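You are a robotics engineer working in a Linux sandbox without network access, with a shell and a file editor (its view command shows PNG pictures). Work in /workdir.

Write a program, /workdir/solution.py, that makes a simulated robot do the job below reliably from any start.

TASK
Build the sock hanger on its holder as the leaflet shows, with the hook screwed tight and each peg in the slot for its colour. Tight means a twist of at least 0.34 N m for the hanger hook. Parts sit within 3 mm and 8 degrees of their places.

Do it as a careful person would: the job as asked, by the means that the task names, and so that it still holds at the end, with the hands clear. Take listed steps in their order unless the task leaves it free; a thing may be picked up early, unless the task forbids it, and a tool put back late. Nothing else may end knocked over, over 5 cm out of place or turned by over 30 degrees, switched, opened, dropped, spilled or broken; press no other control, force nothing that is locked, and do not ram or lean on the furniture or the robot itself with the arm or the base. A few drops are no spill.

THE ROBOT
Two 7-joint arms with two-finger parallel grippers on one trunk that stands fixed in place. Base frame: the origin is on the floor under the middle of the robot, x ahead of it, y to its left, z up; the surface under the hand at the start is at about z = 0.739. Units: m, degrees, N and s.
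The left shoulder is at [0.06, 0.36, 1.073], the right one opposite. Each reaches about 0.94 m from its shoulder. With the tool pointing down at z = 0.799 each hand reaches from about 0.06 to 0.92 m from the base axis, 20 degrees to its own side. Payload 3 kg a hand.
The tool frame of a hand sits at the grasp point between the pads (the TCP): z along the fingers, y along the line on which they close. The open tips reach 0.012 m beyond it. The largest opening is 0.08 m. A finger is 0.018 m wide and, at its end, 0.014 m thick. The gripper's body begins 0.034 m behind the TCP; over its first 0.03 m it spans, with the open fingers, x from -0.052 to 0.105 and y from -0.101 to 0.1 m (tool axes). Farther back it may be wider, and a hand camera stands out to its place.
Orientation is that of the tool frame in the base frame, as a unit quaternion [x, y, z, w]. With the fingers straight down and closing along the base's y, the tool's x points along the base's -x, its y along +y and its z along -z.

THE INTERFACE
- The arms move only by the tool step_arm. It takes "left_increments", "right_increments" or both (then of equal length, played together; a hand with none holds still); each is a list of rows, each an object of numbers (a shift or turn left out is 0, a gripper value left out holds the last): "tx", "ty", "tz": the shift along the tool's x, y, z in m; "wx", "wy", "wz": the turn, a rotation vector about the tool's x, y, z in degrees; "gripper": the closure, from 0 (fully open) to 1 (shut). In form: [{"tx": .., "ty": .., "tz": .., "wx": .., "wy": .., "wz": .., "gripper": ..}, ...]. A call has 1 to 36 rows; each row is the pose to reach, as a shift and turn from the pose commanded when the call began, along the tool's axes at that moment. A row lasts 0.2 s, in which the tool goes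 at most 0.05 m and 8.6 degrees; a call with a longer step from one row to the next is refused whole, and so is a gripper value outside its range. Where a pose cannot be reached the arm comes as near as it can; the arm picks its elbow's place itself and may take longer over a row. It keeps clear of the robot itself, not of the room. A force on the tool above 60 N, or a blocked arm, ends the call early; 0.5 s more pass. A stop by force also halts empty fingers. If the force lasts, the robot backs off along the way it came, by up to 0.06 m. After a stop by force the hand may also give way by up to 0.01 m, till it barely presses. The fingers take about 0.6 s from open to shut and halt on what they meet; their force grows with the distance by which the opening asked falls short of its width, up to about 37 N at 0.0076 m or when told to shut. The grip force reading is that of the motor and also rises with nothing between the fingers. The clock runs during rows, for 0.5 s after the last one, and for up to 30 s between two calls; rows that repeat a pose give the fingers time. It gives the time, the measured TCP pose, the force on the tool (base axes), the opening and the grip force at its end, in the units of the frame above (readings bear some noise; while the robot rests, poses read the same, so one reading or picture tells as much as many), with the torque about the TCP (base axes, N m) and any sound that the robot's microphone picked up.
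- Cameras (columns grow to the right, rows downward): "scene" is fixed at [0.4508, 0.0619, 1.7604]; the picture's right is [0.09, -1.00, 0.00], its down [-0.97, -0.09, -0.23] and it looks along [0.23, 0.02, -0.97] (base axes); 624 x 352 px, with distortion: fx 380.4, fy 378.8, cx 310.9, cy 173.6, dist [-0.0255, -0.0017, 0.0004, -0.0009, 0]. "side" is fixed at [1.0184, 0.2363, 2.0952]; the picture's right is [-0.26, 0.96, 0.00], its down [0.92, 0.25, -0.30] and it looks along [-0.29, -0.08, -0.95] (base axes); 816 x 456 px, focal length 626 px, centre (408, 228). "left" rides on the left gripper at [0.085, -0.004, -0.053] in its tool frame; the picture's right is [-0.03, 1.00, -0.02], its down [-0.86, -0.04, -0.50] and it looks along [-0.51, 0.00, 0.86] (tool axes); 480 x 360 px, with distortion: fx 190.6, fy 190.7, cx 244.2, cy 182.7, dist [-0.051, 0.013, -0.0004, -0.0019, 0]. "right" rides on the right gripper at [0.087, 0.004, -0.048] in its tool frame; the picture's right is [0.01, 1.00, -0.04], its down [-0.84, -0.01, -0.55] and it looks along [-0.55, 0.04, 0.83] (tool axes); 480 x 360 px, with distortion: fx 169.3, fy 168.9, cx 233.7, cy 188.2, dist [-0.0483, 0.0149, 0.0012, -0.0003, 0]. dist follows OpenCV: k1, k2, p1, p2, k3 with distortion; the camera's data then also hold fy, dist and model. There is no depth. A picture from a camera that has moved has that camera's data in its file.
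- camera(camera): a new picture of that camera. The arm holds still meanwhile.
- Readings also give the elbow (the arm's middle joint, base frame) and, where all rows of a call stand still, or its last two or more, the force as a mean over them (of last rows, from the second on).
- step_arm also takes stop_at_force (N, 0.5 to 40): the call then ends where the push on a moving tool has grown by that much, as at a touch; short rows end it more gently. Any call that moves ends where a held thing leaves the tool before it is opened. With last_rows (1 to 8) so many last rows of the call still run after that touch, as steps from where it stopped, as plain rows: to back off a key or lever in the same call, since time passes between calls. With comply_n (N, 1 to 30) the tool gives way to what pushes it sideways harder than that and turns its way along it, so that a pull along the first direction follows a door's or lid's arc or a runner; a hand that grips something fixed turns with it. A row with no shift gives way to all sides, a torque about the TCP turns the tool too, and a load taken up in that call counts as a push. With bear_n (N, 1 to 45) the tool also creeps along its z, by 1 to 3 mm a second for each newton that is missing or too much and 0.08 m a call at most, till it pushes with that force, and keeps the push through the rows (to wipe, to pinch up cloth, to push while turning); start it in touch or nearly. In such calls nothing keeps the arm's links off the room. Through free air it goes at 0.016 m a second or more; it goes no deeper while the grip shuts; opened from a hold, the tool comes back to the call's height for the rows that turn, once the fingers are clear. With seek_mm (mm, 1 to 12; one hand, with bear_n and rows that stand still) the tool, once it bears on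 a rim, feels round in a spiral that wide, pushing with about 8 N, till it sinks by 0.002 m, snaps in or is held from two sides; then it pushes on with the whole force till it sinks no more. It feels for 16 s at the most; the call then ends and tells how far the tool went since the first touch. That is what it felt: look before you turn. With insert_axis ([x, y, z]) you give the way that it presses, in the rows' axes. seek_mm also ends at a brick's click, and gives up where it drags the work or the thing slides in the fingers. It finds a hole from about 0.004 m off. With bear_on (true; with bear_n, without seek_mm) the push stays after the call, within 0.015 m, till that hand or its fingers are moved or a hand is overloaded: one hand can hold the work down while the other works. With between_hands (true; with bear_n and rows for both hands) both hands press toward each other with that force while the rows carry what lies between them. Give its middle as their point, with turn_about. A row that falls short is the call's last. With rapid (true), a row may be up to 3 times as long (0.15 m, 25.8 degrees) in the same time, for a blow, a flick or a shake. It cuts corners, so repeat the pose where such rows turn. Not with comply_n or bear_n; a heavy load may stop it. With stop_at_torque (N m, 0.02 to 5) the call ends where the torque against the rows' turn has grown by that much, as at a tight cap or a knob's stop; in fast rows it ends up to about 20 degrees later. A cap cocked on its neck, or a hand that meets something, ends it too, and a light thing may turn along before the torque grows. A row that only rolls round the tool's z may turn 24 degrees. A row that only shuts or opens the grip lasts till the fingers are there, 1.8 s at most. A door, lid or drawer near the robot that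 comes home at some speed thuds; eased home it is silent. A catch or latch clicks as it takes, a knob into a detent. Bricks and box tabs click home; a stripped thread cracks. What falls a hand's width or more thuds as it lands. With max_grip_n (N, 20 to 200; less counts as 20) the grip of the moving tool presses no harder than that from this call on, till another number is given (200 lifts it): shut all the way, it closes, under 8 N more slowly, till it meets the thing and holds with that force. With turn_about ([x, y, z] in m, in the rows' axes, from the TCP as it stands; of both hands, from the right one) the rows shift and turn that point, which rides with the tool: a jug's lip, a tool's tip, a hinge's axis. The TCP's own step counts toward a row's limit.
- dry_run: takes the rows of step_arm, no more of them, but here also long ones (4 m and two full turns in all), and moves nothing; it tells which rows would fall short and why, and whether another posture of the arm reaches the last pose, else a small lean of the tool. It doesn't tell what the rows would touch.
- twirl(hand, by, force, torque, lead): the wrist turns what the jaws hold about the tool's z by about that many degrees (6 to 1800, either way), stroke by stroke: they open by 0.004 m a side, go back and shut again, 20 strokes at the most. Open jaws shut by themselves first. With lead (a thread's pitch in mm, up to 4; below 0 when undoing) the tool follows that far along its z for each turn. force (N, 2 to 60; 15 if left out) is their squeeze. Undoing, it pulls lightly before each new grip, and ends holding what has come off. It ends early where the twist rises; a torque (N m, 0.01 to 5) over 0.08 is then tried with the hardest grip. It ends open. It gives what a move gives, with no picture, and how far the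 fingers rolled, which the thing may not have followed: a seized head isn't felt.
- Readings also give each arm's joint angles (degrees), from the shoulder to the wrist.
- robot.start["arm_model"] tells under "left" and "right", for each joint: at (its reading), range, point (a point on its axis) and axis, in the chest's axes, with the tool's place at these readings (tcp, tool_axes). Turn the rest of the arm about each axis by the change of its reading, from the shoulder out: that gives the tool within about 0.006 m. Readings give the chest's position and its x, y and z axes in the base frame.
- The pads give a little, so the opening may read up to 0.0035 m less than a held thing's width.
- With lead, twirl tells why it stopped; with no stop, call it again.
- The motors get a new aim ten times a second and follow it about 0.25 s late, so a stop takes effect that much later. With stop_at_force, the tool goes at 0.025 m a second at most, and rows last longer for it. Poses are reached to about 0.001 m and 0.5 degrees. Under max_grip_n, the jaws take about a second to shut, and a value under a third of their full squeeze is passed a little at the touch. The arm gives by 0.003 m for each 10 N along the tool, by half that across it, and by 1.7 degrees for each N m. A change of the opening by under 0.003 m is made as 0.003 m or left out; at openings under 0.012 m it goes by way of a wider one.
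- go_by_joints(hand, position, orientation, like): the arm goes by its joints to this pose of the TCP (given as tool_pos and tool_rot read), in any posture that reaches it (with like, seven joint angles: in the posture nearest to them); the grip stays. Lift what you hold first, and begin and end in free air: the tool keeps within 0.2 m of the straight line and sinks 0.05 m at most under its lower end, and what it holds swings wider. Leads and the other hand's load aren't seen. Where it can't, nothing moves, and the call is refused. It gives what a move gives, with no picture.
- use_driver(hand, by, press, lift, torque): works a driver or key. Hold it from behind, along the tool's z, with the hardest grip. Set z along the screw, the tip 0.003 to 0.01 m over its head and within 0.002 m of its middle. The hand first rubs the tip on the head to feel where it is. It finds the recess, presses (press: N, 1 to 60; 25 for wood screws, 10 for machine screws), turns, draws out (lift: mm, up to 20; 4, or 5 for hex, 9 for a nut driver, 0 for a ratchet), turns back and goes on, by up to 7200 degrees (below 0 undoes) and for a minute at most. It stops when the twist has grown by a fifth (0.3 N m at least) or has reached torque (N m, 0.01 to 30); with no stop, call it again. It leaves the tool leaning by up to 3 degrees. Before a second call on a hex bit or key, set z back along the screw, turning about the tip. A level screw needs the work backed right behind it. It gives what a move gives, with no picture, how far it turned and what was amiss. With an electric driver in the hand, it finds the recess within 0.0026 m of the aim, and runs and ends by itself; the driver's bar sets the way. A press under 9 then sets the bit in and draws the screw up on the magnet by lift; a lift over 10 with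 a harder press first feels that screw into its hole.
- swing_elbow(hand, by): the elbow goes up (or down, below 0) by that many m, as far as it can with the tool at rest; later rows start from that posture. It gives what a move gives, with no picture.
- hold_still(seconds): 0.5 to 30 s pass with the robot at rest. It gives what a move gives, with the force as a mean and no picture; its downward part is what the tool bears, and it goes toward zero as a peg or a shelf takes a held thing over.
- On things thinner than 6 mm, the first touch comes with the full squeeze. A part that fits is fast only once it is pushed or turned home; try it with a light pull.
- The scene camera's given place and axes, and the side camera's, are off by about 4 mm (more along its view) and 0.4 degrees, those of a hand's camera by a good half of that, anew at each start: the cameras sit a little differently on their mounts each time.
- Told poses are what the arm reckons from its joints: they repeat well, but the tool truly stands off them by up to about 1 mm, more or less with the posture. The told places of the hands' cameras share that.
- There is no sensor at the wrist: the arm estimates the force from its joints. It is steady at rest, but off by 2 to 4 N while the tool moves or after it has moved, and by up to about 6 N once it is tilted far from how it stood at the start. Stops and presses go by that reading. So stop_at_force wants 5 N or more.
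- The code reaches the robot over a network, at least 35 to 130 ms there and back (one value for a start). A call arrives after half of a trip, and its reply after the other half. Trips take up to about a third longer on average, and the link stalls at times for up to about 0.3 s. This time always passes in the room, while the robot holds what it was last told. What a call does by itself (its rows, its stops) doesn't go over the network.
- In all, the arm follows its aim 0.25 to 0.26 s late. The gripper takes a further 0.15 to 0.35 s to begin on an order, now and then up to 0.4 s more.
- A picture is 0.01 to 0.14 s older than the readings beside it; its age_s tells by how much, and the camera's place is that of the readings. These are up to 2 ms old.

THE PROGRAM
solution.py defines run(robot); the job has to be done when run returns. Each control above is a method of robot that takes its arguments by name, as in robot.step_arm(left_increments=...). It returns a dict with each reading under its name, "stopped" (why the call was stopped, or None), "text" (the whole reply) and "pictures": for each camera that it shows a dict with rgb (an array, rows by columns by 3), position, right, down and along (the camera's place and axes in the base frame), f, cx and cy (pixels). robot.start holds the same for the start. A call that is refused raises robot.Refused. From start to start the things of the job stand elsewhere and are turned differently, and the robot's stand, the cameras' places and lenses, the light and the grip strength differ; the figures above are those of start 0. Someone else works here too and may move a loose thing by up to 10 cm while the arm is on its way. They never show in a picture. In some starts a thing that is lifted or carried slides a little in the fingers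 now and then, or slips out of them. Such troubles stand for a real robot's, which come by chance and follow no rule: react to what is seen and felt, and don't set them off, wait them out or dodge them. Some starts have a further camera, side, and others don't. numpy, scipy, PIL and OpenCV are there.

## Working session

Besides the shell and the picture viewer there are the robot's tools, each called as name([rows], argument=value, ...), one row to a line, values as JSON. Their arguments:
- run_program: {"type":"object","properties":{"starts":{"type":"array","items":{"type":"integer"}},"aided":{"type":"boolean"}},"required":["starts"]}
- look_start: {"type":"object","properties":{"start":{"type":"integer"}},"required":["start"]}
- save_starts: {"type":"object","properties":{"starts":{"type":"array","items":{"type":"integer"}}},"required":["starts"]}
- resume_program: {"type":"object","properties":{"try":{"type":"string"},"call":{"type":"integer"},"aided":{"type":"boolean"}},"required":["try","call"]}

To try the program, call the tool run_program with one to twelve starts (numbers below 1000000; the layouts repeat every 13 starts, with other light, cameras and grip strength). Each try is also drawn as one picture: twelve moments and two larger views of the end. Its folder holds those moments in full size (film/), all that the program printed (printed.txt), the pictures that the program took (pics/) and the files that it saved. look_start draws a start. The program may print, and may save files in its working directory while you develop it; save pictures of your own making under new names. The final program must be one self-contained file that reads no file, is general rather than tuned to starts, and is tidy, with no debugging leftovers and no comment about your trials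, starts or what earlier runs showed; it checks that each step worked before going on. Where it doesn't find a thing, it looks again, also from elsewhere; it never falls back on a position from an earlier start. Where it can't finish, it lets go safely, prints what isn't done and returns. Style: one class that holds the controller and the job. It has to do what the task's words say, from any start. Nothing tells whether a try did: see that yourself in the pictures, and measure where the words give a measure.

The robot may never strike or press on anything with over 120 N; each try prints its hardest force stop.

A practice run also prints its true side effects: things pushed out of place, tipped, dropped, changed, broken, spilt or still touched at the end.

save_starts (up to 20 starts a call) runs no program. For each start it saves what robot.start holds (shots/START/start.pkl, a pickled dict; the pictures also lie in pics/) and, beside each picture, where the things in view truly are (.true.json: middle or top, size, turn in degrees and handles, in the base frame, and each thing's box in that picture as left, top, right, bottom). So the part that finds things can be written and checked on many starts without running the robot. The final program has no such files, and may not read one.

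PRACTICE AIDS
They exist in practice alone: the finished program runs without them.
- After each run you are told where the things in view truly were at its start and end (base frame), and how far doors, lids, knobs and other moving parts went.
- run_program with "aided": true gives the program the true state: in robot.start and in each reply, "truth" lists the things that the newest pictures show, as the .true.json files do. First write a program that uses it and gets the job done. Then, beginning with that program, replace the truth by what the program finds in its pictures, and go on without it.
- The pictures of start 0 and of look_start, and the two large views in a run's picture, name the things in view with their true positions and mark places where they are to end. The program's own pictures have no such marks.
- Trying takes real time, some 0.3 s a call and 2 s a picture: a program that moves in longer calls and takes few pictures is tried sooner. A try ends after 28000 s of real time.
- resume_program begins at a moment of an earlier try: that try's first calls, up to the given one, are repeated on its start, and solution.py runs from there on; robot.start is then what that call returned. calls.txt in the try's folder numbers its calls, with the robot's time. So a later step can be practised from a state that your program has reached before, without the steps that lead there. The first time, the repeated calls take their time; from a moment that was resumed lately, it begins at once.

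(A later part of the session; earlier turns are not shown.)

```bash
cd /workdir && cat src/p6_job.py
```

```text
# ------------------------------------------------------------------------------ the job

class HangerBuilder:
    """Drives the arms and builds the hanger."""

    def __init__(self, robot):
        self.robot = robot
        self.reading = robot.start
        self.mounts = {hand: np.eye(4) for hand in HANDS}
        self.balances = {hand: np.ones(3) for hand in HANDS}
        self.table, self.scale = TABLE_HEIGHT, 1.0
        self.holder = self.leaflet = self.ground = None
        self.parts, self.seats, self.failed_moves = [], [], []
        self.load = None
        self.aims = {hand: self.tool(hand) for hand in HANDS}

    # Moving

    def tool(self, hand):
        pose = shift(self.reading[hand + "_tool_pos"])
        pose[:3, :3] = Rotation.from_quat(self.reading[hand + "_tool_rot"]).as_matrix()
        return pose

    def opening(self, hand):
        return self.reading[hand + "_grip_width"]

    def play(self, hand, poses, opening=None, **options):
        """Runs the tool through the poses; tells whether nothing stopped it."""
        for first in range(0, len(poses), 20):
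            some = poses[first:first + 20]
            rows = rows_for(self.aims[hand], some)
            if opening is not None:
                rows = [{**row, "gripper": float(np.clip(1 - opening / FULL_OPENING, 0, 1))} for row in rows]
            self.reading = self.robot.step_arm(**{hand + "_increments": rows}, **options)
            if self.load and self.load.hand == hand:
                self.load.part.pose = self.tool(hand) @ self.load.in_tool
            followed = "stop_at_force" in options or "bear_n" not in options and self.arrived(hand, some[-1])
            if self.reading["stopped"] or not followed:
                self.aims[hand] = self.tool(hand)
                return False
            self.aims[hand] = blend(some[-1], self.tool(hand), 0 if "stop_at_force" in options else 0.3)
        return True

    def go(self, hand, target, step=0.04, **options):
        return self.play(hand, route(hand, self.aims[hand], target, step), **options)

    def grip(self, hand, opening):
        return self.play(hand, [self.aims[hand]], opening)

    def hover(self, hand, pose, height):
        """A pose at least that far over another, where the hand may open wide."""
        heights = self.surroundings()[-1]
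        return shift(max(height, lift_needed(hand, pose[None], FULL_OPENING, heights)[0] + 5 * MM) * Z) @ pose

    def height_over(self, hand, target):
        return self.tool(hand)[2, 3] - target[2, 3]

    def push(self, hand):
        return self.reading[hand + "_ft_force"][2]

    def press(self, hand, target, force=0.0):
        """Lowers the tool until it touches, then pushes if a force is given; tells whether it reached the target."""
        free = self.height_over(hand, target) < 4 * MM or self.go(hand, shift(4 * MM * Z) @ target, 5 * MM, stop_at_force=7)
        for _ in range(3):
            if free and self.height_over(hand, target) > MM:
                deeper = shift(-(self.height_over(hand, target) + 6 * MM) * Z) @ self.aims[hand]
                free = self.go(hand, deeper, 2 * MM, stop_at_force=7)
        self.bear_down(hand, target, force)
        return self.height_over(hand, target) < 2.5 * MM

    def bear_down(self, hand, target, force):
        """Builds a push up in short strokes, and keeps it straight although the loaded arm gives outward.

        At the target, a held part only gets somewhat more than it took on the way.
        """
        inward, needed = unit((posture(hand, target).shoulder - target[:3, 3]) * (1, 1, 0)), 0
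        for _ in range(16):
            height, push = self.height_over(hand, target), self.push(hand)
            needed = push if height > 2 * MM or self.load is None else needed
            stroke = min(5 * MM, GIVE_PER_NEWTON * (min(force, needed + 17) - push), height + 3 * MM)
            aim = shift(((self.aims[hand] - target)[2, 3] - stroke) * Z + GIVE_PER_NEWTON / 3 * (push + 3) * inward) @ target
            if stroke < 1.5 * MM or not self.go(hand, aim, 3 * MM, stop_at_force=25):
                break
        self.relax(hand)

    def relax(self, hand):
        """Takes the push off a tool that bears on something, and leaves it where it is."""
        if self.push(hand) > 5:
            self.go(hand, shift(-MM * Z) @ self.tool(hand))

    def feel_in(self, hand, width=4):
        """Feels round for the hole on whose rim the load bears."""
        down = -self.aims[hand][2, :3]
        self.play(hand, [self.aims[hand]] * 3, bear_n=10, seek_mm=width, insert_axis=down.tolist())
        self.aims[hand] = shift(-GIVE_PER_NEWTON * self.push(hand) * Z) @ self.tool(hand)
        self.relax(hand)

    def work_in(self, hand, target, force=0.0):
        """Presses the tool down to the target, feeling for the way where it catches; tells whether it got there."""
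        if self.press(hand, target, force):
            return True
        if self.load and not self.holding():
            return False
        self.feel_in(hand)
        return self.press(hand, shift((self.tool(hand) - target)[:3, 3] * (1, 1, 0)) @ target, max(force, 15))

    def others(self, *parts):
        return [other for other in self.parts if all(other is not part for part in parts)]

    def surroundings(self, *but):
        return relief(self.others(*but), self.table, self.scale)

    def path_to(self, hand, target):
        """Poses that lead to the target over everything that is in the way."""
        start, load = self.aims[hand], self.load if self.load and self.load.hand == hand else None
        heights = self.surroundings(load and load.part)[-1]
        line = np.array([start] + route(hand, start, target, 0.015))
        lifts = np.max([lift_needed(hand, line, opening, heights) for opening in (0.01, 0.045, FULL_OPENING)], 0)
        if load:
            points = apply(load.in_tool, self.scale * part_points(load.part.kind))
            lifts = np.maximum(lifts, depth_in(heights, placed(line, points)).max(1))
        level = (line[:, 2, 3] + lifts).max() + 0.025 if len(line) > 3 else 0
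        corners = [start] + [shift(max(level - pose[2, 3], 0) * Z) @ pose for pose in (start, target)] + [target]
        legs = [route(hand, a, b) + [b] for a, b in zip(corners, corners[1:]) if not np.allclose(a, b)]
        return sum(legs, [])[:-1] or [target]

    def arrived(self, hand, target):
        distance, angle = gap(self.tool(hand), target)
        return distance < 5 * MM and angle < 3

    def is_parked(self, hand):
        return np.linalg.norm(self.tool(hand)[:3, 3] - PARKED * (1, SIDES[hand], 1)) < 0.03

    def park(self, hand):
        if not self.is_parked(hand):
            self.play(hand, self.path_to(hand, pointing_down(PARKED * (1, SIDES[hand], 1))))

    def straighten(self, hand):
        """Gives an arm its plain posture again if its elbow has wandered far to the side."""
        if abs(self.reading[hand + "_joint angles"][2]) > 55:
            self.park(hand)
            pose = {name: list(self.reading[hand + key]) for name, key in (("position", "_tool_pos"), ("orientation", "_tool_rot"))}
            with suppress(self.robot.Refused):
                self.reading = self.robot.go_by_joints(hand=hand, like=PARKED_JOINTS, **pose)
                self.aims[hand] = self.tool(hand)

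    def travel(self, hand, target, opening=None):
        """Takes a hand to a pose in free air, with the other hand out of the way; an empty one feels its way down."""
        self.park(HANDS[hand == "left"])
        if self.load is None:
            self.straighten(hand)
        descent = 0 if self.load else max(self.table + CLEAR_HEIGHT - target[2, 3], 0)
        over = shift(descent * Z) @ target
        if not self.play(hand, self.path_to(hand, over), opening) and not self.reading["stopped"]:
            self.play(hand, self.path_to(hand, over), opening)
        if descent and self.arrived(hand, over):
            self.go(hand, target, 5 * MM, stop_at_force=12)
        return self.arrived(hand, target)

    # Looking

    def look(self, hand):
        picture = self.robot.camera(camera=hand)["pictures"][hand]
        return make_view(picture, hand, self.tool(hand), self.opening(hand), self.mounts[hand], self.balances[hand])

    def look_at(self, point, distance, yaw=0.0, pitch=0.0, hands=HANDS):
        """A picture of a point from about that distance, with the tool turned about so."""
        options = np.array(list(product(range(-40, 41, 20), (-10, 0, 10, 20, 30), (20, 30, 40), (1, 1.25, 1.6, 2, 2.6))))
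        tools = np.array([pointing_down(point, yaw + more, lean)
                          @ shift(-CAMERA_IN_TOOL - times * distance * turn(Y, -angle)[:3, 2])
                          for more, lean, angle, times in options])
        prices = np.abs(options - (0, pitch, 30, 1)) @ (1 / 20, 1 / 10, 1 / 20, 6)
        maps = self.surroundings()
        costs = np.array([prices + pose_costs(hand, shift(-0.02 * Z) @ tools, FULL_OPENING, maps)
                          + 2 * self.is_parked(hand) for hand in hands])
        number, best = np.unravel_index(costs.argmin(), costs.shape)
        if np.isfinite(costs.min()):
            self.travel(hands[number], tools[best], FULL_OPENING)
        return self.look(hands[number])

    def overview(self, attempt):
        """Pictures of the whole table, from somewhat other places at each attempt."""
        views = []
        for hand, x, y in OVERVIEW:
            place = (x, y, 1.05) + 0.05 * np.sin(2 * attempt) * (X + Y)
            self.travel(hand, pointing_down(place, 0, -10), FULL_OPENING)
            views.append(self.look(hand))
        return views

    def survey(self):
        """Finds the holder, calibrates the hand cameras on it and finds all other things."""
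        views = []
        for attempt in range(3):
            views += self.overview(attempt)
            for hand in HANDS:
                self.balances[hand][:] = white_balance([view.rgb for view in views if view.hand == hand])
            if self.holder is None:
                views += self.calibrate(views)
            if self.holder is not None:
                self.parts = [self.holder] + find_racks(views, self.table, self.scale)
                self.leaflet = find_leaflet(views, self.table, self.scale, self.parts)
                pegs = [part for part in self.parts if part.kind == "peg"]
                tops = [colour_at(views, apply(peg.pose, MM * SIZE.head_height * Z)) for peg in pegs]
                if self.leaflet is not None and sum(top is not None for top in tops) == 12:
                    break
        else:
            raise RuntimeError("the holder, the racks or the leaflet can't be found")
        for peg, colour in zip(pegs, share_out_colours(tops)):
            peg.colour = colour
        self.parts.append(self.leaflet)
        missing = []
        for kinds, colour in ((["hub", "hook"], "teal"), (["arm"] * 4, "white")):
            for part in find_loose(kinds, colour, views, self.table, self.scale, self.parts):
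                self.parts.append(part)
                kinds.remove(part.kind)
            missing += [new_part(kind, self.holder.pose, colour) for kind in kinds]
        self.ground = table_top(self.parts, self.holder.pose[:3, 3], self.scale)
        for part in missing:
            self.search(part)

    def calibrate(self, views):
        """Measures the holder, the kit's scale and the cameras' mounts from close by."""
        found = fit_holder(holder_guesses(views), views)
        if found.share < 0.45:
            return []
        pose = found.holder.pose
        leaflet = find_leaflet(views, pose[2, 3], found.scale, [found.holder])
        self.parts = [part for part in (found.holder, leaflet) if part is not None]
        close = [self.look_at(apply(pose, 0.04 * Z), distance, SIDES[hand] * yaw, pitch, [hand]) for hand in HANDS
                 for distance, yaw, pitch in ((0.21, 45, 0), (0.21, 0, 20), (0.19, -45, 0), (0.21, -120, 0))]
        found = fit_holder([shift(lift * MM * Z) @ pose for lift in (-7, 0, 7)], views + close)
        if found.share > 0.55:
            self.holder, self.scale, self.table = found.holder, found.scale, found.holder.pose[2, 3]
            for hand in HANDS:
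                self.mounts[hand][:] = found.mounts[hand]
        return close

    def read_leaflet(self):
        for yaw in (0, 25, -25):
            order = read_plan(self.look_at(apply(self.leaflet.pose, PLAN_VIEW), 0.2, yaw, 15), self.leaflet)
            if order is not None:
                return order
        raise RuntimeError("the leaflet's colours can't be read")

    def lay_out(self, colours):
        """The seats of all parts, grouped in the leaflet's steps."""
        s, size = SIZE, self.scale * MM

        def seat(kind, colour, name, on, place, depth, yaw=0):
            return new_place(turn(Z, yaw) @ shift(size * place), on, size * depth, kind=kind, colour=colour, name=name)

        holder = new_place(self.holder.pose, part=self.holder)
        hub = seat("hub", "teal", "hub", holder, (s.socket_top - s.hub_bottom) * Z, s.hub_bottom)
        arm_place = (s.hub_hole_at - s.tenon_at) * X + s.arm_seat * Z
        arms = [seat("arm", "white", f"arm {n + 1}", hub, arm_place, s.hub_top - s.arm_seat, 90 * n) for n in range(4)]
        hook_height = s.arm_seat + s.arm_top
        hook = seat("hook", "teal", "hook", hub, hook_height * Z, s.stud_top - hook_height)
        pegs = [[seat("peg", colour, f"{colour} peg of {arm.name}", arm,
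                      (s.slot_first + slot * s.slot_pitch) * X + s.arm_top * Z, s.peg_length) for arm in arms]
                for slot, colour in enumerate(colours)]
        return [[hub], arms, [hook], *pegs]

    def with_pegs(self, part):
        """A part together with the pegs that hang in it."""
        return [part] + [peg for peg in self.parts if peg.carrier is part]

    def refit(self, body, views, freedom, guesses=None, pivot=None):
        """Fits parts anew from guessed poses of the first one; tells whether the pictures show them."""
        trials = [[new_part(part.kind, guess @ inverse(body[0].pose) @ part.pose) for part in body]
                  for guess in guesses or [body[0].pose]]
        results = [fit(trial, views, self.scale, freedom, (6, 4, 3, 2, 2), self.others(*body),
                       None if pivot is None else shift(apply(trial[0].pose, pivot))) for trial in trials]
        shares = [result.share * (result.count >= 12) for result in results]
        if max(shares) > 0.55:
            for part, found in zip(body, trials[np.argmax(shares)]):
                part.pose = found.pose
        return max(shares) > 0.55

    def follow(self, place, views):
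        """Measures anew a part that sits in its place, within the play that it has there."""
        part, tenon = place.part, self.scale * MM * SIZE.tenon_at * X
        if part.kind == "rack":
            return self.refit(self.with_pegs(part), views, (2, 2, 0, 0, 0, 1.5))
< truncated lines 284-503 >
...range(3):
            if not (self.holding() and self.travel(hand, above @ target) and self.holding()):
                return None
            if place.on is None:
                return target
            view = self.look(hand)
            if part.kind != "peg":
                self.load.in_tool = measure_held(part, view, self.scale, self.others(part))
            self.follow(place.on, [view])
            before, target = target, pose_of(place) @ move.way @ inverse(self.load.in_tool)
            distance, angle = gap(before, target)
            if distance < 4 * MM and angle < 3:
                break
            nearly_in = shift((3 * MM + place.depth / 6) * Z) @ target
            if np.isinf(pose_costs(hand, nearly_in[None], move.opening, self.surroundings(part))[0]):
                return None
        self.play(hand, route(hand, self.aims[hand], above @ target, 5 * MM) + [above @ target])
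        return target if self.holding() else None

    def insert_peg(self, move, target):
        """Lowers a peg into a slot, trying a little to each side while it lands on the rim.

        Once in, it stays: drawing it out of the push fit would lift the hanger.
        """
        hand, slot = move.hand, pose_of(move.place)
        for aside in PROBES:
            tried = shift(slot[:3, :2] @ aside) @ target
            entry, rim = (shift((height - move.way[2, 3]) * Z) @ tried for height in (PUSH_FIT_LENGTH, move.place.depth))
            if aside.any():
                self.play(hand, [shift(6 * MM * Z) @ pose for pose in (self.aims[hand], self.aims[hand], rim, rim)])
            free = self.go(hand, entry, 5 * MM, stop_at_force=7)
            if self.height_over(hand, rim) < -4 * MM:
                if not free and self.holding():
                    self.feel_in(hand, 3)
                if self.holding():
                    short = shift(min(move.way[2, 3], 4 * MM) * Z)
                    self.bear_down(hand, short @ tried, 15 if move.place.on.part.kind == "rack" else PUSH_FIT_FORCE)
                return True
            if not self.holding():
                break
        return False

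    def insert(self, move, target):
        """Lowers the load into its place, feeling for the way where it catches; tells whether it went in."""
        hand, place = move.hand, move.place
        if place.on is None:
            self.press(hand, target)
            return self.holding()
        if move.part.kind == "peg":
            return self.insert_peg(move, target)
        if move.part.kind == "hook":
            target = shift((place.depth - MM) * Z) @ target
        return self.work_in(hand, target) and self.holding()

    def deliver(self, move):
        """Puts the load in its place, aiming anew each time that it misses; tells whether it is in."""
        for _ in range(3):
            target = self.aim(move)
            if target is None:
                return False
            if self.insert(move, target):
                return True
            self.go(move.hand, shift((move.place.depth + 8 * MM) * Z) @ self.aims[move.hand], 0.012)
        return False

    def put_aside(self, move):
        """Changes a move so that it puts the load down to be taken anew, and does so; tells whether it is down."""
        maps = self.surroundings(move.part)
        stops = self.stations(move.part, maps)
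        tools = np.reshape([pose_of(place) @ way @ inverse(self.load.in_tool) for place, way in stops], (-1, 4, 4))
        costs = pose_costs(move.hand, shift(3 * MM * Z) @ tools, move.opening, maps)
        while self.holding() and np.isfinite(costs).any():
            best = costs.argmin()
            move.place, move.way = stops[best]
            if self.deliver(move):
                return True
            costs[np.linalg.norm((tools - tools[best])[:, :3, 3], axis=1) < 0.04] = np.inf
        return False

    def let_go(self, move):
        self.load = None
        if self.opening(move.hand) < move.opening - 2 * MM:
            self.grip(move.hand, max(move.opening, self.opening(move.hand) + 8 * MM))
        self.go(move.hand, self.hover(move.hand, self.aims[move.hand], 0.045), 0.015)

    def twist(self, hand):
        return self.reading[hand + "_wrist_torque"][2]

    def tighten(self, hand, idle_twist):
        """Turns the held hook on by single degrees; tells whether the twist rose to tight."""
        for _ in range(25):
            self.play(hand, [self.aims[hand] @ turn(Z, 1.0)])
            twists = [self.twist(hand) - idle_twist]
            while len(twists) < 3 and np.mean(twists) > TIGHT_TWIST - 0.1:
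                self.play(hand, [self.aims[hand]])
                twists.append(self.twist(hand) - idle_twist)
            if len(twists) == 3 and np.mean(twists) > TIGHT_TWIST:
                return True
        return False

    def screw(self, move):
        """Runs the hook down the stud in half turns, letting go of its ring to go back; tells whether it is tight."""
        hand, hook, idle_twists = move.hand, move.part, [self.twist(move.hand)]
        pose = shift([*pose_of(move.place)[:2, 3], hook.pose[2, 3]]) @ turn(Z, heading(hook.pose[:3, 0]))
        grip = inverse(pose) @ self.aims[hand]
        for stroke in range(22):
            by = max(SIDES[hand] * posture(hand, pose @ grip).roll + 100, 10)
            turns = [pose @ turn(Z, -angle) @ shift(-self.scale * THREAD_LEAD * angle / 360 * Z)
                     for angle in np.linspace(0, by, int(by / 8) + 2)]
            if self.play(hand, [shift(-MM * Z) @ turned @ grip for turned in turns], stop_at_torque=0.3):
                idle_twists.append(self.twist(hand))
            elif self.holding() and self.tighten(hand, np.median(idle_twists)):
                return True
            pose = shift(turns[-1][:3, 3]) @ turn(Z, heading(hook.pose[:3, 0]))
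            grip = max((move.grip, move.grip @ turn(Z, 180)), key=lambda g: SIDES[hand] * posture(hand, pose @ g).roll)
            load, self.load, hook.pose = self.load, None, pose
            self.grip(hand, 0.06)
            self.go(hand, pose @ grip)
            if stroke % 3 == 1 and self.refit([hook], [self.look(hand)], (0.3, 0.3, 3, 0, 0, 5)):
                pose = shift([*pose[:2, 3], hook.pose[2, 3]]) @ turn(Z, heading(pose[:3, 0]))
                self.go(hand, pose @ grip)
            self.grip(hand, 0.0)
            self.load, load.in_tool = load, inverse(grip)
            if not self.holding():
                break
        return False

    def height_in_place(self, part, place, view):
        """How far over its place a picture shows the part, or None if it isn't there."""
        self.follow(place.on, [view])
        wanted = pose_of(place)
        if part.kind == "hook":
            wanted = shift(wanted[:3, 3]) @ turn(Z, heading(part.pose[:3, 0]))
        guesses = [shift(z * MM * Z) @ wanted for z in range(0, 30 if part.kind == "peg" else 1, 4)]
        freedom = {"arm": (2, 2, 2, 0.3, 0.3, 3), "peg": (0.2, 0.2, 2, 0, 0, 0)}.get(part.kind, (0.2, 0.2, 2, 0, 0, 3))
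        if not (self.refit([part], [view], freedom, guesses) and self.shows_colour(part, [view]) and is_upright(part)):
            return None
        return part.pose[2, 3] - wanted[2, 3]

    def push_home(self, peg, place):
        """Presses on the middle of a peg's head with the tips of the shut fingers."""
        top = apply(pose_of(place), self.scale * MM * SIZE.head_height * Z)
        tools = np.array([pointing_down(top, yaw, pitch) @ shift(-TIP_EDGE * (np.sign(pitch), 1, 1))
                          for yaw, pitch in product(range(0, 360, 10), (0, -15, 15))])
        maps = self.surroundings(peg)
        costs = np.array([pose_costs(hand, tools, 0.0, maps) + self.is_parked(hand) for hand in HANDS])
        number, best = np.unravel_index(costs.argmin(), costs.shape)
        hand, target = HANDS[number], tools[best]
        if np.isfinite(costs.min()) and self.travel(hand, self.hover(hand, target, 0.045), 0.0):
            self.work_in(hand, target, PUSH_FIT_FORCE)
            self.go(hand, self.hover(hand, target, 0.045), 0.015)

    def sits(self, part, place, view):
        """Tells whether the part is in its place, looking again if in doubt; a peg that stands proud is pushed home."""
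        for yaw in (0, 60, -60, None):
            height = self.height_in_place(part, place, view)
            if height is not None and abs(height) < (1.8 if part.kind == "peg" else 2.5) * MM:
                part.pose = levelled(shift(-height * Z) @ part.pose)
                return True
            if yaw is None:
                return False
            if place.on.part.kind == "arm" and (height is not None or yaw and self.follow(place.on, [view])):
                self.push_home(part, place)
            view = self.look_at(pose_of(place)[:3, 3], 0.16, yaw)

    def carry_out(self, move):
        """Takes a part to its place, and sees that it is there or else where it went; tells whether all went to plan."""
        hand, part = move.hand, move.part
        picked = self.pick(move)
        if not picked:
            self.failed_moves += [move] if picked is False else []
            return False
        done = part.kind == "hook" and move.place.on is not None and gap(part.pose, pose_of(move.place))[0] < 0.016
        if not done:
            self.lift_out(move)
            done = self.deliver(move)
        if not done and self.grip(hand, 0.0) and self.holding():
            self.failed_moves.append(move)
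            done = self.put_aside(move)
        place = move.place
        if done and part.kind == "hook" and place.on is not None:
            done = self.screw(move)
        self.let_go(move)
        if done and place.on is None and not move.rough:
            part.pose = pose_of(place)
        elif done and place.on is not None and self.sits(part, place, self.look(hand)):
            place.part = part
            part.carrier = place.on.part if part.kind == "peg" else None
        else:
            self.search(part)
            return False
        return True

    def inspect(self):
        """Sees that the hub and the arms are still in their seats, and looks for those that aren't."""
        hub, doubtful = self.seats[0], [seat for seat in self.seats[:5] if seat.part is not None]
        for yaw in (0, 50, -50) if doubtful else ():
            view = self.look_at(apply(self.holder.pose, 0.08 * Z), 0.22, yaw, -10)
            self.follow(hub.on, [view])
            shown = [seat for seat in doubtful if self.follow(seat, [view])]
            doubtful = [seat for seat in doubtful if not any(seat is other or seat is hub for other in shown)]
            if not doubtful:
                return
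        if self.seats[5].part is not None:
            raise RuntimeError("the hanger has come off its holder")
        lost = [seat.part for seat in doubtful]
        self.parts = self.others(*lost)
        for seat, part in zip(doubtful, lost):
            seat.part = None
            self.search(part)

    def square_up(self):
        """Lines the hub and the arms up with the holder; they all have some play. Tells whether they are square."""
        hub, *arms = self.seats[:5]
        extras = np.zeros(len(arms))
        for attempt in range(13):
            turns = np.array([heading((inverse(pose_of(hub) @ arm.local) @ arm.part.pose)[:3, 0]) for arm in arms])
            hub_turn = heading((inverse(pose_of(hub)) @ hub.part.pose)[:3, 0])
            error = max(np.abs(turns).max(), np.abs(turns - hub_turn).max() / 2.7)
            if attempt == 12 or error < 0.8 + 0.03 * attempt:
                return error < 1.5
            worst = np.abs(turns - hub_turn / 3).argmax()
            side = np.sign(hub_turn / 3 - turns[worst])
            self.swing(arms[worst], side * SOCKET_PLAY + extras[worst])
            extras[worst] += 0.7 * side
            self.inspect()

    def swing(self, seat, beyond):
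        """Leads an arm by a peg beyond its line and back onto it; clamped, it turns in the hub only at the hub's stop."""
        centre, grips, moves = pose_of(seat.on), firm_grips("peg", self.scale), []
        motions = [centre @ turn(Z, angle) @ seat.local @ inverse(seat.part.pose) for angle in (beyond, 0)]
        for peg in self.with_pegs(seat.part)[1:]:
            costs = holding_costs([peg.pose] + [motion @ peg.pose for motion in motions], grips, self.surroundings(peg)).max(0)
            costs += [[self.is_parked(hand) - 200 * gap(peg.pose, centre)[0]] for hand in HANDS]
            moves.append(cheapest_move(peg, grips, [(seat, np.eye(4))], costs[None]))
        move = min(moves, key=lambda move: move.cost)
        if np.isinf(move.cost):
            return
        hand, target = move.hand, shift(2 * MM * Z) @ move.part.pose @ move.grip
        if self.travel(hand, self.hover(hand, target, 0.05), move.opening):
            if self.reach_for(hand, target, move.opening):
                self.grip(hand, 0.0)
                for motion in motions:
                    self.go(hand, motion @ target, 2 * MM, stop_at_force=20)
            self.let_go(move)

    # The job

    def advance(self, step):
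        """Makes one move toward filling the seats of a step of the leaflet."""
        kind, colour, empty = step[0].kind, step[0].colour, [seat for seat in step if seat.part is None]
        move = self.next_move(empty) or self.make_room(kind)
        if move is None:
            known = sum((part.kind, part.colour) == (kind, colour) for part in self.parts)
            if known == len(step) or not self.search(new_part(kind, self.holder.pose, colour)):
                raise RuntimeError(f"no {colour} {kind} can be brought to its seat")
        elif not self.carry_out(move) or all(seat.part is not None for seat in step):
            self.inspect()

    def build(self):
        self.survey()
        steps = self.lay_out(self.read_leaflet())
        self.seats = sum(steps, [])
        for _ in range(MOST_MOVES):
            open_steps = [step for step in steps if any(seat.part is None for seat in step)]
            if not open_steps:
                break
            self.advance(open_steps[0])
        else:
            raise RuntimeError("too many moves went wrong")
        if not self.square_up():
            raise RuntimeError("the arms don't line up with the holder")

    def work(self):
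        """Builds the hanger as far as that can be done, and ends with the hands empty and clear."""
        try:
            self.build()
        except (RuntimeError, self.robot.Refused) as trouble:
            empty = ", ".join(seat.name for seat in self.seats if seat.part is None) if self.seats else "all"
            print(f"The hanger isn't finished: {trouble}. Parts not in place: {empty or 'none'}.")
            if self.load is not None:
                self.put_aside(self.load.move)
                self.let_go(self.load.move)
        for hand in HANDS:
            self.park(hand)


def run(robot):
    HangerBuilder(robot).work()
```

```bash
cd /workdir && sed -n 279,505p src/p6_job.py
```

```text
    def follow(self, place, views):
        """Measures anew a part that sits in its place, within the play that it has there."""
        part, tenon = place.part, self.scale * MM * SIZE.tenon_at * X
        if part.kind == "rack":
            return self.refit(self.with_pegs(part), views, (2, 2, 0, 0, 0, 1.5))
        if part.kind != "arm":
            turns = [pose_of(place) @ turn(Z, angle) for angle in (0, -2, 2)]
            return self.refit([part], views, (0.5, 0.5, 0, 0, 0, 1.5), turns)
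        swings = [pose_of(place) @ shift(tenon) @ turn(Z, angle) @ shift(-tenon) for angle in range(-9, 10, 3)]
        return self.refit(self.with_pegs(part), views, (1.5, 1.5, 0, 0, 0, 2), [part.pose] + swings, tenon)

    def shows_colour(self, part, views):
        if part.kind == "peg" and part.pose[2, 2] > 0.9:
            rgb = colour_at(views, apply(part.pose, MM * SIZE.head_height * Z))
            return rgb is not None and nearest_colour(rgb) == part.colour
        matches = [evidence(view, part.colour, self.table, self.scale, self.others(part)) for view in views]
        score, area = silhouette_score(part, views, matches, self.scale)
        return score > 0.2 * area

    def confirm(self, part, views):
        """Tells whether a loose part still is about where it was, and measures it anew."""
        if part.carrier is not None:
            shown = self.refit(self.with_pegs(part.carrier), views, (3, 3, 0, 0, 0, 2))
        else:
            lean = 0 if is_upright(part) else 1
            guesses = look_alikes(part) if abs(part.pose[2, 2]) > 0.7 else None
            shown = self.refit([part], views, (4, 4, lean / 5, lean, lean, 4), guesses)
        in_shade = part.kind == "arm" and abs(part.pose[2, 0]) > 0.9
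        return shown and (in_shade or self.shows_colour(part, views))

    def search(self, part):
        """Looks for a part that isn't where it was thought to be: first around there, then all over the table."""
        rack, near, tried = part.carrier, np.r_[part.pose[:2, 3], self.table], []
        self.parts = self.others(part) if rack is None else self.parts
        views = [self.look_at(near, 0.3, yaw) for yaw in (-70, 70)]
        if rack is not None and rack.kind == "rack":
            if refind_rack(self.with_pegs(rack), views, self.table, self.scale, self.parts) and self.confirm(part, views):
                return True
        self.parts, part.carrier = self.others(part), None
        for attempt in range(3):
            views += self.overview(attempt - 1) if attempt else []
            ground = cv2.dilate(self.ground, np.ones((61 + 70 * attempt,) * 2))
            places = colour_spots(part.colour, views, near, ground, self.scale, self.parts)
            for place in [place for place in places if all(np.linalg.norm(place - other) > 0.04 for other in tried)][:3]:
                close = [self.look_at(place, 0.16, yaw) for yaw in (-110, 0, 110)]
                part.pose = find_tumbled(part, close, place, self.table, self.scale, self.parts)
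                if part.pose is not None:
                    self.take_note(part, close[-1])
                    return True
                views += close
                tried += [place] if attempt else []
        return False

    def take_note(self, part, view):
        """Adds a part that was found again; a peg may have dropped into a slot, and its own slot is as good as any."""
        empty = [seat for seat in self.seats if seat.kind == "peg" and seat.part is None]
        for slot in self.rack_slots() + empty if part.kind == "peg" and part.pose[2, 2] > 0.95 else ():
            *aside, height = (inverse(pose_of(slot)) @ part.pose)[:3, 3]
            if np.linalg.norm(aside) < 8 * MM and -5 * MM < height < 50 * MM:
                part.pose, part.carrier = shift(max(height, 0) * Z) @ pose_of(slot), slot.on.part
                self.parts.append(part)
                if slot.colour == part.colour and self.sits(part, slot, view):
                    slot.part = part
                elif slot.colour is not None and height < 15 * MM:
                    raise RuntimeError(f"a {part.colour} peg is stuck halfway in a slot")
                return
        self.parts.append(part)

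    # Planning

    def rack_slots(self):
        """The empty slots of the racks."""
        slots = [new_place(local, new_place(rack.pose, part=rack), self.scale * MM * SIZE.peg_length, colour=None)
                 for rack in self.parts if rack.kind == "rack" for local in rack_places(np.eye(4), self.scale)]
        return [slot for slot in slots if all(gap(pose_of(slot), other.pose)[0] > 0.015 for other in self.parts)]

    def stations(self, part, maps):
        """Places where a part can be put down to be taken anew, each with a way round for it."""
        places = []
        if part.kind != "peg" or part.pose[2, 2] < 0.9:
            spots = map(new_place, free_spots(part, maps, self.ground, self.holder.pose[:3, 3], self.scale))
            places += [(spot, way) for spot in spots for way in ways_down(part, spot.local, self.scale)]
        if part.kind == "peg":
            places += product(self.rack_slots(), ways_in("peg"))
        return places

    def way_out(self, part, others):
        """The shift that gets a part out from under the others, or None."""
        if part.carrier is not None:
            return 0 * Z
        roofs, walls = (relief([other for other in others if other.kind not in kinds], self.table, self.scale)[0]
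                        for kinds in (["holder"], ["hub", "arm", "hook"]))
        return way_free(part, self.scale, roofs, walls, self.holder.pose[:3, 3])

    def taking_costs(self, part, grips, others=None):
        """Costs by hand and grip of taking a part from among the others."""
        others = others or self.others(part)
        way = self.way_out(part, others)
        if way is None:
            return np.full((len(HANDS), len(grips.poses)), np.inf)
        poses = [shift(share * way) @ part.pose for share in np.linspace(0, 1, 5 if way.any() else 1)]
        costs = holding_costs(poses, grips, relief(others, self.table, self.scale)).max(0) + REGRIP_COST * way.any()
        for failed in self.failed_moves:
            if failed.part is part:
                costs[HANDS.index(failed.hand)] += [3 * (gap(grip, failed.grip)[1] < 8) for grip in grips.poses]
        return costs

    def plan(self, part, seats, aside=False):
        """For each seat, the part's next move on its cheapest way there.

        With aside, that move ends on a spot that will stay clear of the hanger.
        """
        grips, maps = firm_grips(part.kind, self.scale), self.surroundings(part)
        start = self.taking_costs(part, grips)
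        ends = [[(seat, way) for way in ways_in(part.kind)] for seat in seats]
        goals = [ending_costs(ways, grips, maps) + fitting_costs(part.kind, ways, grips) for ways in ends]
        moves = [cheapest_move(part, grips, ways, start + costs + (np.inf if aside else 0)) for ways, costs in zip(ends, goals)]
        if max(move.cost for move in moves) < 2 * REGRIP_COST:
            return moves
        if aside:
            maps = relief(self.others(part) + [stand_in(seat) for seat in self.seats[:5]], self.table, self.scale)
        stops = self.stations(part, maps)
        stop_costs = ending_costs(stops, grips, maps)
        onward = np.array([onward_costs(costs, stops, stop_costs) for costs in goals])[..., None, None]
        moves = [cheapest_move(part, grips, stops, start + stop_costs + rest, move) for move, rest in zip(moves, onward)]
        if min(move.cost for move in moves) < ROUGH_COST or part.carrier is not None:
            return moves
        grips = rough_grips(part, self.scale)
        best = np.argsort(self.taking_costs(part, grips).min(0))[:60]
        grips = grip_set(*(values[best] for values in vars(grips).values()))
        totals = self.taking_costs(part, grips) + ending_costs(stops, grips, maps) + ROUGH_COST / 2
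        totals[[place.on is not None or tilt_between(place.local @ way, part.pose) > 3 for place, way in stops]] = np.inf
        return [cheapest_move(part, grips, stops, totals + rest.clip(0, ROUGH_COST), move) for move, rest in zip(moves, onward)]

    def hemmed_in_by(self, seat, loose):
        """The loose parts that will be hard to take once a seat is filled."""
        def is_hemmed_in(part):
            grips = firm_grips(part.kind, self.scale)
            before, after = (self.taking_costs(part, grips, self.others(part) + more).min() for more in ([], [stand_in(seat)]))
            return after >= before + 5

        return [part for part in loose if seat.kind in ("hub", "arm") and part.kind in ("arm", "hook")
                and gap(part.pose, pose_of(seat))[0] < 0.28 and is_hemmed_in(part)]

    def make_room(self, kind):
        """The move that takes a part off again because it hems a loose one of that kind in, or None."""
        filled = [seat for seat in self.seats if seat.part is not None]
        on_top = [seat for seat in filled if not any(other.on is seat or other.kind == "hook" for other in filled)]
        loose = [part for part in self.others(*(seat.part for seat in filled)) if part.kind == kind]
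        for part, seat in product(loose, on_top):
            if np.isfinite(self.taking_costs(part, rough_grips(part, self.scale), self.others(part, seat.part))).any():
                seat.part.carrier = seat.on.part
                move = self.plan(seat.part, [seat], aside=True)[0]
                if np.isfinite(move.cost):
                    seat.part = None
                    return move
                seat.part.carrier = None
        return None

    def next_move(self, seats):
        """The move to make for a step's empty seats, with the loose parts shared out among them, or None."""
        loose = self.others(*(seat.part for seat in self.seats))
        wanted = [part for part in loose if (part.kind, part.colour) == (seats[0].kind, seats[0].colour)]
        in_the_way = [self.hemmed_in_by(seat, loose) for seat in seats]
        options = [self.plan(part, seats) for part in wanted]
        costs = np.reshape([[min(move.cost, 1000) for move in row] for row in options], (-1, len(seats)))
        allowed = [(i, j) for i, j in np.argwhere(costs < 1000) if all(part is wanted[i] for part in in_the_way[j])]
        shared_out = [pair for pair in zip(*linear_sum_assignment(costs)) if pair in allowed and costs[pair] < ROUGH_COST / 2]
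        if allowed:
            i, j = max(shared_out, key=costs.item) if shared_out else min(allowed, key=costs.item)
            return options[i][j]
        moves = [move for part in loose if any(part is other for other in sum(in_the_way, [])) for move in
                 self.plan(part, [seat for seat in self.seats if seat.kind == part.kind and seat.part is None], aside=True)]
        moves = [move for move in moves if np.isfinite(move.cost)] or [options[i][j] for i, j in np.argwhere(costs < 1000)]
        return min(moves, key=lambda move: move.cost, default=None)

    # Handling parts

    def holding(self):
        return self.opening(self.load.hand) > 2.5 * MM

    def reach_for(self, hand, target, opening):
        """Brings the open fingers down round a part; tells whether nothing was in their way."""
        self.grip(hand, opening)
        if self.go(hand, shift(0.04 * Z) @ target, 0.02):
            self.go(hand, target, 5 * MM, stop_at_force=9)
        return gap(self.tool(hand), target)[0] < 3 * MM

    def pick(self, move):
        """Takes the part; gives None if it has to be planned for anew, else whether it is held."""
        hand, part = move.hand, move.part
        above = self.hover(hand, part.pose @ move.grip, 0.06)
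        if self.travel(hand, above, FULL_OPENING) and not self.confirm(part, [self.look(hand)]):
            if not self.confirm(part, [self.look_at(middle_of(part, self.scale), 0.2, yaw) for yaw in (-45, 45)]):
                self.search(part)
                return None
            self.travel(hand, above, FULL_OPENING)
        if not self.arrived(hand, above):
            return False
        target, way = part.pose @ move.grip, self.way_out(part, self.others(part))
        cost = pose_costs(hand, target[None], move.opening, self.surroundings(part))[0]
        if way is None or np.isinf(cost) or gap(above, target)[1] > 20:
            return None
        if self.reach_for(hand, target, move.opening):
            self.grip(hand, 0.0)
            self.load = Record(move=move, part=part, hand=hand, in_tool=inverse(move.grip), way_out=way)
            if self.holding() and (move.rough or abs(self.opening(hand) - move.width) < 3.5 * MM):
                return True
        self.let_go(move)
        return False

    def lift_out(self, move):
        hand, part = move.hand, move.part
        if self.load.way_out.any():
            self.go(hand, shift(DRAG_HEIGHT * Z) @ self.aims[hand], 5 * MM, stop_at_force=6)
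            self.go(hand, shift(self.load.way_out) @ self.aims[hand], 5 * MM, stop_at_force=10)
        self.go(hand, shift((0.025 if part.carrier is None else 0.085) * Z) @ self.aims[hand], 0.012)
        part.carrier = None

    def aim(self, move):
        """Brings the load over its place by a picture that shows both; gives the tool's end pose, or None."""
        hand, part, place = move.hand, move.part, move.place
        above = shift((0.03 if place.on is None else place.depth + 8 * MM) * Z)
        target = pose_of(place) @ move.way @ inverse(self.load.in_tool)
        for _ in range(3):
            if not (self.holding() and self.travel(hand, above @ target) and self.holding()):
                return None
```

```bash
cd /workdir && cat src/p1_geom.py | sed -n 1,85p; cat dev/debug.py; cat dev/ed.py; cat dev/ln
```

```text
"""Builds the sock hanger on its holder: hub, four arms, hook and twelve pegs.

Poses are 4 x 4 matrices in the base frame, lengths are metres and angles degrees.
Every part has a small solid model. Its pose comes from fitting the model's edges to
pictures of the hand cameras; grips are chosen by reach and clearance.
"""
from contextlib import suppress
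from functools import lru_cache
from itertools import permutations, product
from types import SimpleNamespace as Record

import cv2
import numpy as np
from numpy.linalg import inv as inverse
from scipy import ndimage
from scipy.optimize import linear_sum_assignment
from scipy.spatial.transform import Rotation

HANDS = ("left", "right")
SIDES = {"left": 1, "right": -1}
X, Y, Z = np.eye(3)
MM = 0.001
FULL_OPENING = 0.08
PIXEL_OFFSET = 0.5
TABLE_HEIGHT = 0.739
TABLE_SIDES = np.array(list(product((-0.07, 0.2), (-0.57, 0.57), [0])))
AREA = np.array([[0.40, -0.70], [1.20, 0.76]])

SHOULDER = np.array([0.06, 0.36, 1.073])
UPPER_ARM, FOREARM, WRIST_OFFSET, WRIST_BACK = 0.3266, 0.3928, 0.088, 0.207
ROLL_MIDDLE, ROLL_RANGE = -45.0, 164.0

# Boxes round the gripper's body, its camera and the wrist, in mm in the tool frame.
HAND_FRONT = [((-19, -101, -50), (19, 101, -34)), ((-52, -28, -80), (-19, 28, -35)),
              ((62, -24, -80), (108, 24, -33))]
HAND_BACK = [((-26, -102, -75), (26, 102, -55)), ((-32, -104, -106), (32, 104, -75)),
             ((30, -24, -110), (108, 24, -80)), ((-52, -52, -250), (52, 52, -106))]
MARGIN_COSTS = {1: np.inf, 3: 6.0, 6: 2.0, 12: 0.7}
REGRIP_COST = 6.0
ROUGH_COST = 45.0
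MOST_MOVES = 60
DRAG_HEIGHT = 10 * MM
CLEAR_HEIGHT = 0.14

GIVE_PER_NEWTON = 0.45 * MM
PUSH_FIT_LENGTH = 27 * MM
PUSH_FIT_FORCE = 48.0
PROBES = MM * np.array([(0, 0), (0, 1.7), (0, -1.7), (0, 3.4), (0, -3.4), (7, 0), (-7, 0), (0, 5), (0, -5)])
SOCKET_PLAY = 2.85
THREAD_LEAD = 1.7 * MM
TIGHT_TWIST = 0.5
TIP_EDGE = MM * np.array([7, 0, 11.5])
CAMERA_IN_TOOL = np.array([0.085, 0.0, -0.05])
PARKED = np.array([0.55, 0.66, 1.06])
PARKED_JOINTS = [-31, 5, 0, 113, 0, 61, -31]
OVERVIEW = (("right", 0.62, -0.25), ("right", 0.60, 0.0), ("left", 0.62, 0.42), ("left", 0.62, 0.2), ("left", 0.60, 0.0))

# Sizes of the kit in mm; one common scale factor is measured at every start.
SIZE = Record(
    socket=41.63, socket_hole=27.79, socket_top=62.5, socket_depth=15.0,
    strip_width=28.37, strip_top=6.8,
    post_in=139.0, post_out=154.17, post_width=28.33, post_top=67.1,
    hub=51.63, hub_bottom=11.5, hub_top=29.45, spigot=26.8, stud=10.8, stud_top=53.0,
    hub_corner=4.34, hub_hole=10.1, hub_hole_at=17.12,
    arm_length=140.94, arm_width=21.07, arm_bottom=13.4, arm_top=22.55, foot=11.5,
    tenon=9.64, tenon_at=-64.73, arm_seat=17.15,
    slot_length=16.67, slot_width=10.81, slot_first=-22.82, slot_pitch=32.37,
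    rack_length=148.7, rack_width=91.7, rack_top=78.5, rack_board=7.0,
    rack_pitch=43.75, rack_row=45.8,
    head=19.3, head_height=10.6, neck=10.0, neck_width=15.2, neck_thickness=9.6,
    legs=15.5, legs_width=13.3, legs_thickness=8.4, jaws=56.0, jaws_width=9.0, peg_length=72.0, peg_tip=6.2,
    flange=50.8, flange_top=4.4, boss=28.9, boss_top=21.5,
    wire=7.2, ring=18.75, ring_at=54.5, ring_from=-33.7, stem_top=29.4,
    sheet_width=405.0, sheet_height=330.0, sheet_lean=30.0,
)
MIDDLE = {"hub": (0, 0, 19), "arm": (0, 0, 16), "hook": (0, 0, 16), "peg": (0, 0, -18)}
SYMMETRY = {"hub": 4, "arm": 1, "hook": 1, "peg": 2, "holder": 4, "rack": 2}
SPINE = {"hub": [(0, 0, 6), (0, 0, 26), (0, 0, 46)], "arm": [(x, 0, 18) for x in range(-63, 64, 21)],
         "hook": [(0, 0, 14), (18, 0, 54), (0, 0, 73), (-18, 0, 54)], "peg": [(0, 0, z) for z in range(6, -70, -18)]}
PLAN_VIEW = MM * np.array([0, -150, 62])
PEG_TINTS = {"red": (0.7, -0.3, -0.4), "yellow": (0.4, 0.25, -0.65), "blue": (-0.4, 0.03, 0.37)}


# ---------------------------------------------------------------------------- geometry



# ======== DEV ONLY ========
import pickle, time, copy, traceback
np.set_printoptions(precision=4, suppress=True, linewidth=200)
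_log = open("log.txt", "w"); _depth = [0]; _B = [None]; _n = [0]
def L(*a):
    print("  " * _depth[0] + " ".join(str(x) for x in a), file=_log, flush=True)
def ps(p):
    return "(%.1f %.1f %.1f|y%.1f t%.1f)" % (*(p[:3, 3] * 1000), heading(p[:3, 0]), min(angle_between(p[:3, 2], Z), 999))
def brief(x):
    if isinstance(x, np.ndarray): return ps(x) if x.shape == (4, 4) else (str(x) if x.size < 7 else "arr")
    if isinstance(x, Record):
        if hasattr(x, "rgb"): return "view%s" % getattr(x, "n", "")
        if hasattr(x, "name"): return x.name
        if hasattr(x, "depth"): return "station"
        if hasattr(x, "grip"): return "move[%.1f %s %s grip%s end%s final=%s]" % (x.cost, x.hand, brief(x.part), ps(x.grip), ps(pose_of(x.place) @ x.way), getattr(x.place, "name", "station"))
        if hasattr(x, "kind"): return "%s/%s%s" % (x.kind, getattr(x, "colour", ""), ps(x.pose))
        return str({k: brief(v) for k, v in vars(x).items()})
    if isinstance(x, (list, tuple)): return "[" + ",".join(brief(y) for y in x) + "]" if len(x) < 7 and not (len(x) > 2 and hasattr(x[0], "kind")) else "[%d]" % len(x)
    if isinstance(x, float): return "%.4g" % x
    return str(x)
def wrap(name):
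    f = getattr(HangerBuilder, name)
    def g(self, *a, **k):
        L(name, *[brief(x) for x in a], *["%s=%s" % (x, brief(y)) for x, y in k.items()]); _depth[0] += 1; t = time.process_time()
        try: r = f(self, *a, **k)
        finally: _depth[0] -= 1
        t = time.process_time() - t
        if r is not None or t > 2: L("=" + name, brief(r), "cpu%.1f" % t if t > 2 else "")
        return r
    setattr(HangerBuilder, name, g)
QUIET = set("__init__ height_over push straighten tool opening play go rise others surroundings path_to arrived look plan hover with_pegs stations refit park grip holding free_parts built twist is_parked relax follow shows_colour taking_costs hemmed_in_by way_out rack_slots work build".split())
for _name, _f in list(vars(HangerBuilder).items()):
    if callable(_f) and _name not in QUIET: wrap(_name)
_look = HangerBuilder.look
def look(self, hand):
    v = _look(self, hand); v.n = _n[0]; _n[0] += 1
    pickle.dump(dict(view=v, parts=self.parts, scale=self.scale, table=self.table, truth=self.robot.truth, state={k: x for k, x in vars(self).items() if k not in ("robot", "reading")}), open("v%03d.pkl" % v.n, "wb"))
    L("PIC", v.n, hand); return v
HangerBuilder.look = look
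_fit = fit
def fit(body, views, scale, freedom, *a, **k):
    import sys
    p0 = body[0].pose.copy(); r = _fit(body, views, scale, freedom, *a, **k)
    _shares.append((r.share, r.count))
    if k.get("calibrate") and "self" in sys._getframe(1).f_locals:
        L("fit", body[0].kind, len(body), "share %.2f n%d" % (r.share, r.count), "d", (1000 * (body[0].pose - p0)[:3, 3]).round(1), rotation_of(body[0].pose @ inverse(p0)).round(1), ps(body[0].pose), true_of(body[0]))
        if k.get("calibrate"): L("scale %.4f" % r.scale, [((m[:3, 3] * 1000).round(1), rotation_of(m).round(2)) for m in _B[0].mounts.values()])
    return r
_shares = []
def said(name, part, p0):
    L(name, part.kind, "%.2f n%d /%d" % (*max(_shares), len(_shares)), "d", (1000 * (part.pose - p0)[:3, 3]).round(1), rotation_of(part.pose @ inverse(p0)).round(1), ps(part.pose), true_of(part))
_refit = HangerBuilder.refit
def refit(self, body, *a, **k):
    p0 = body[0].pose.copy(); _shares.clear(); r = _refit(self, body, *a, **k); said("refit", body[0], p0); return r
HangerBuilder.refit = refit
_mh = measure_held
def measure_held(part, view, *a, **k):
    _shares.clear(); r = _mh(part, view, *a, **k); said("held", new_part(part.kind, view.tool @ r), part.pose); return r
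def true_of(part):
    T = [x for x in _B[0].robot.truth or [] if part.kind in x["name"]]
    if not T: return ""
    c = _B[0].scale * model(part.kind).corners; c = apply(part.pose, (c.min(0) + c.max(0)) / 2)
    x = min(T, key=lambda x: np.linalg.norm(x["centre"] - c))
    return "TRUE d%s y%s t%s" % ((1000 * (x["centre"] - c)).round(1), x.get("yaw"), x.get("tilt"))
class Proxy:
    def __init__(s, r): s.r = r; s.start = r.start; s.Refused = r.Refused; s.truth = None; s.n = 0
    def __getattr__(s, name):
        def f(**k):
            d = getattr(s.r, name)(**k); s.n += 1
            if name == "camera": s.truth = d.get("truth"); return d
            if name == "dry_run": L("#%d dry" % s.n, d["text"][:150]); return d
            hs = [h for h in HANDS if h + "_increments" in k or k.get("hand") == h]
            for h in hs:
                rows = k.get(h + "_increments", [{}]); o = {a: b for a, b in k.items() if "increments" not in a}
                L("#%d %s %s %dr" % (s.n, name if name != "step_arm" else "", h[0], len(rows)), "g%.0f" % (80 - 80 * rows[-1]["gripper"]) if "gripper" in rows[-1] else "", o or "",
                  (1000 * np.array(d[h + "_tool_pos"])).round(1), "F", d[h + "_ft_force"], "Tz", d[h + "_wrist_torque"][2], "w%.1f/%.0f" % (1000 * d[h + "_grip_width"], d[h + "_gripper_force"]),
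                  "q", np.int32(d[h + "_joint angles"]), "t%.0f" % d["time_s"], ("STOP " + d["stopped"]) if d["stopped"] else "",
                  {a: b for a, b in d.items() if a not in s.start and "mean force" not in a and a != "truth" and "joints allow" not in a} or "")
            return d
        return f
def run(robot):
    b = _B[0] = HangerBuilder(Proxy(robot))
    try: b.work()
    except Exception: L(traceback.format_exc()); print(traceback.format_exc()[-200:])
def restore(self, run, n):
    d = pickle.load(open("/workdir/runs/%s/v%03d.pkl" % (run, n), "rb"))
    if "state" in d:
        self.__dict__.update(d["state"])
        for p in self.parts:
            if not hasattr(p, "carrier"): p.carrier = p.rack
        return
    v = d["view"]; self.parts, self.scale, self.table = d["parts"], d["scale"], d["table"]
    self.mounts[v.hand][:] = v.mount; self.balances[v.hand][:] = v.balance; self.holder = self.parts[0]
def sub(f,a,b,n=1):
    f='/workdir/src/'+f if '/' not in f else f
    s=open(f).read(); assert a in s,('missing',a[:60]); assert n==0 or s.count(a)==n,('count',s.count(a),a[:60]); open(f,'w').write(s.replace(a,b))
def between(f,a,b,new):
    f='/workdir/src/'+f if '/' not in f else f
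    s=open(f).read(); i=s.index(a); j=s.index(b,i+1); open(f,'w').write(s[:i]+new+s[j:])
G,S,V,F,P,J='p1_geom.py p2_shapes.py p3_vision.py p4_find.py p5_plan.py p6_job.py'.split()
#!/bin/bash
# ln RUN FROM TO [WIDTH]
sed -n "$2,$3p" runs/$1/log.txt | sed 's/{"[a-z]* joints allow[^}]*}//; s/  */ /g; s/stop_at_force/saf/; s/ q \[[^]]*\]//; s/stopped in row \([0-9]*\) ([a-z]* hand): the force on the tool changed.*/r\1 force/' | grep -v "=travel True\|=look_at\|^ *plan \|^ *confirm \|=confirm True\|^ *aim \|^ *let_go\|^ *insert \|^ *shows_colour\|=shows_colour T\|=reach_for T\|carry_out\|^ *pick \|^ *next_move\|=pick T\|^ *reach_for\|^ *press \|^ *sits \|^ *deliver\|^ *lift_out" | cut -c1-${4:-170}
```

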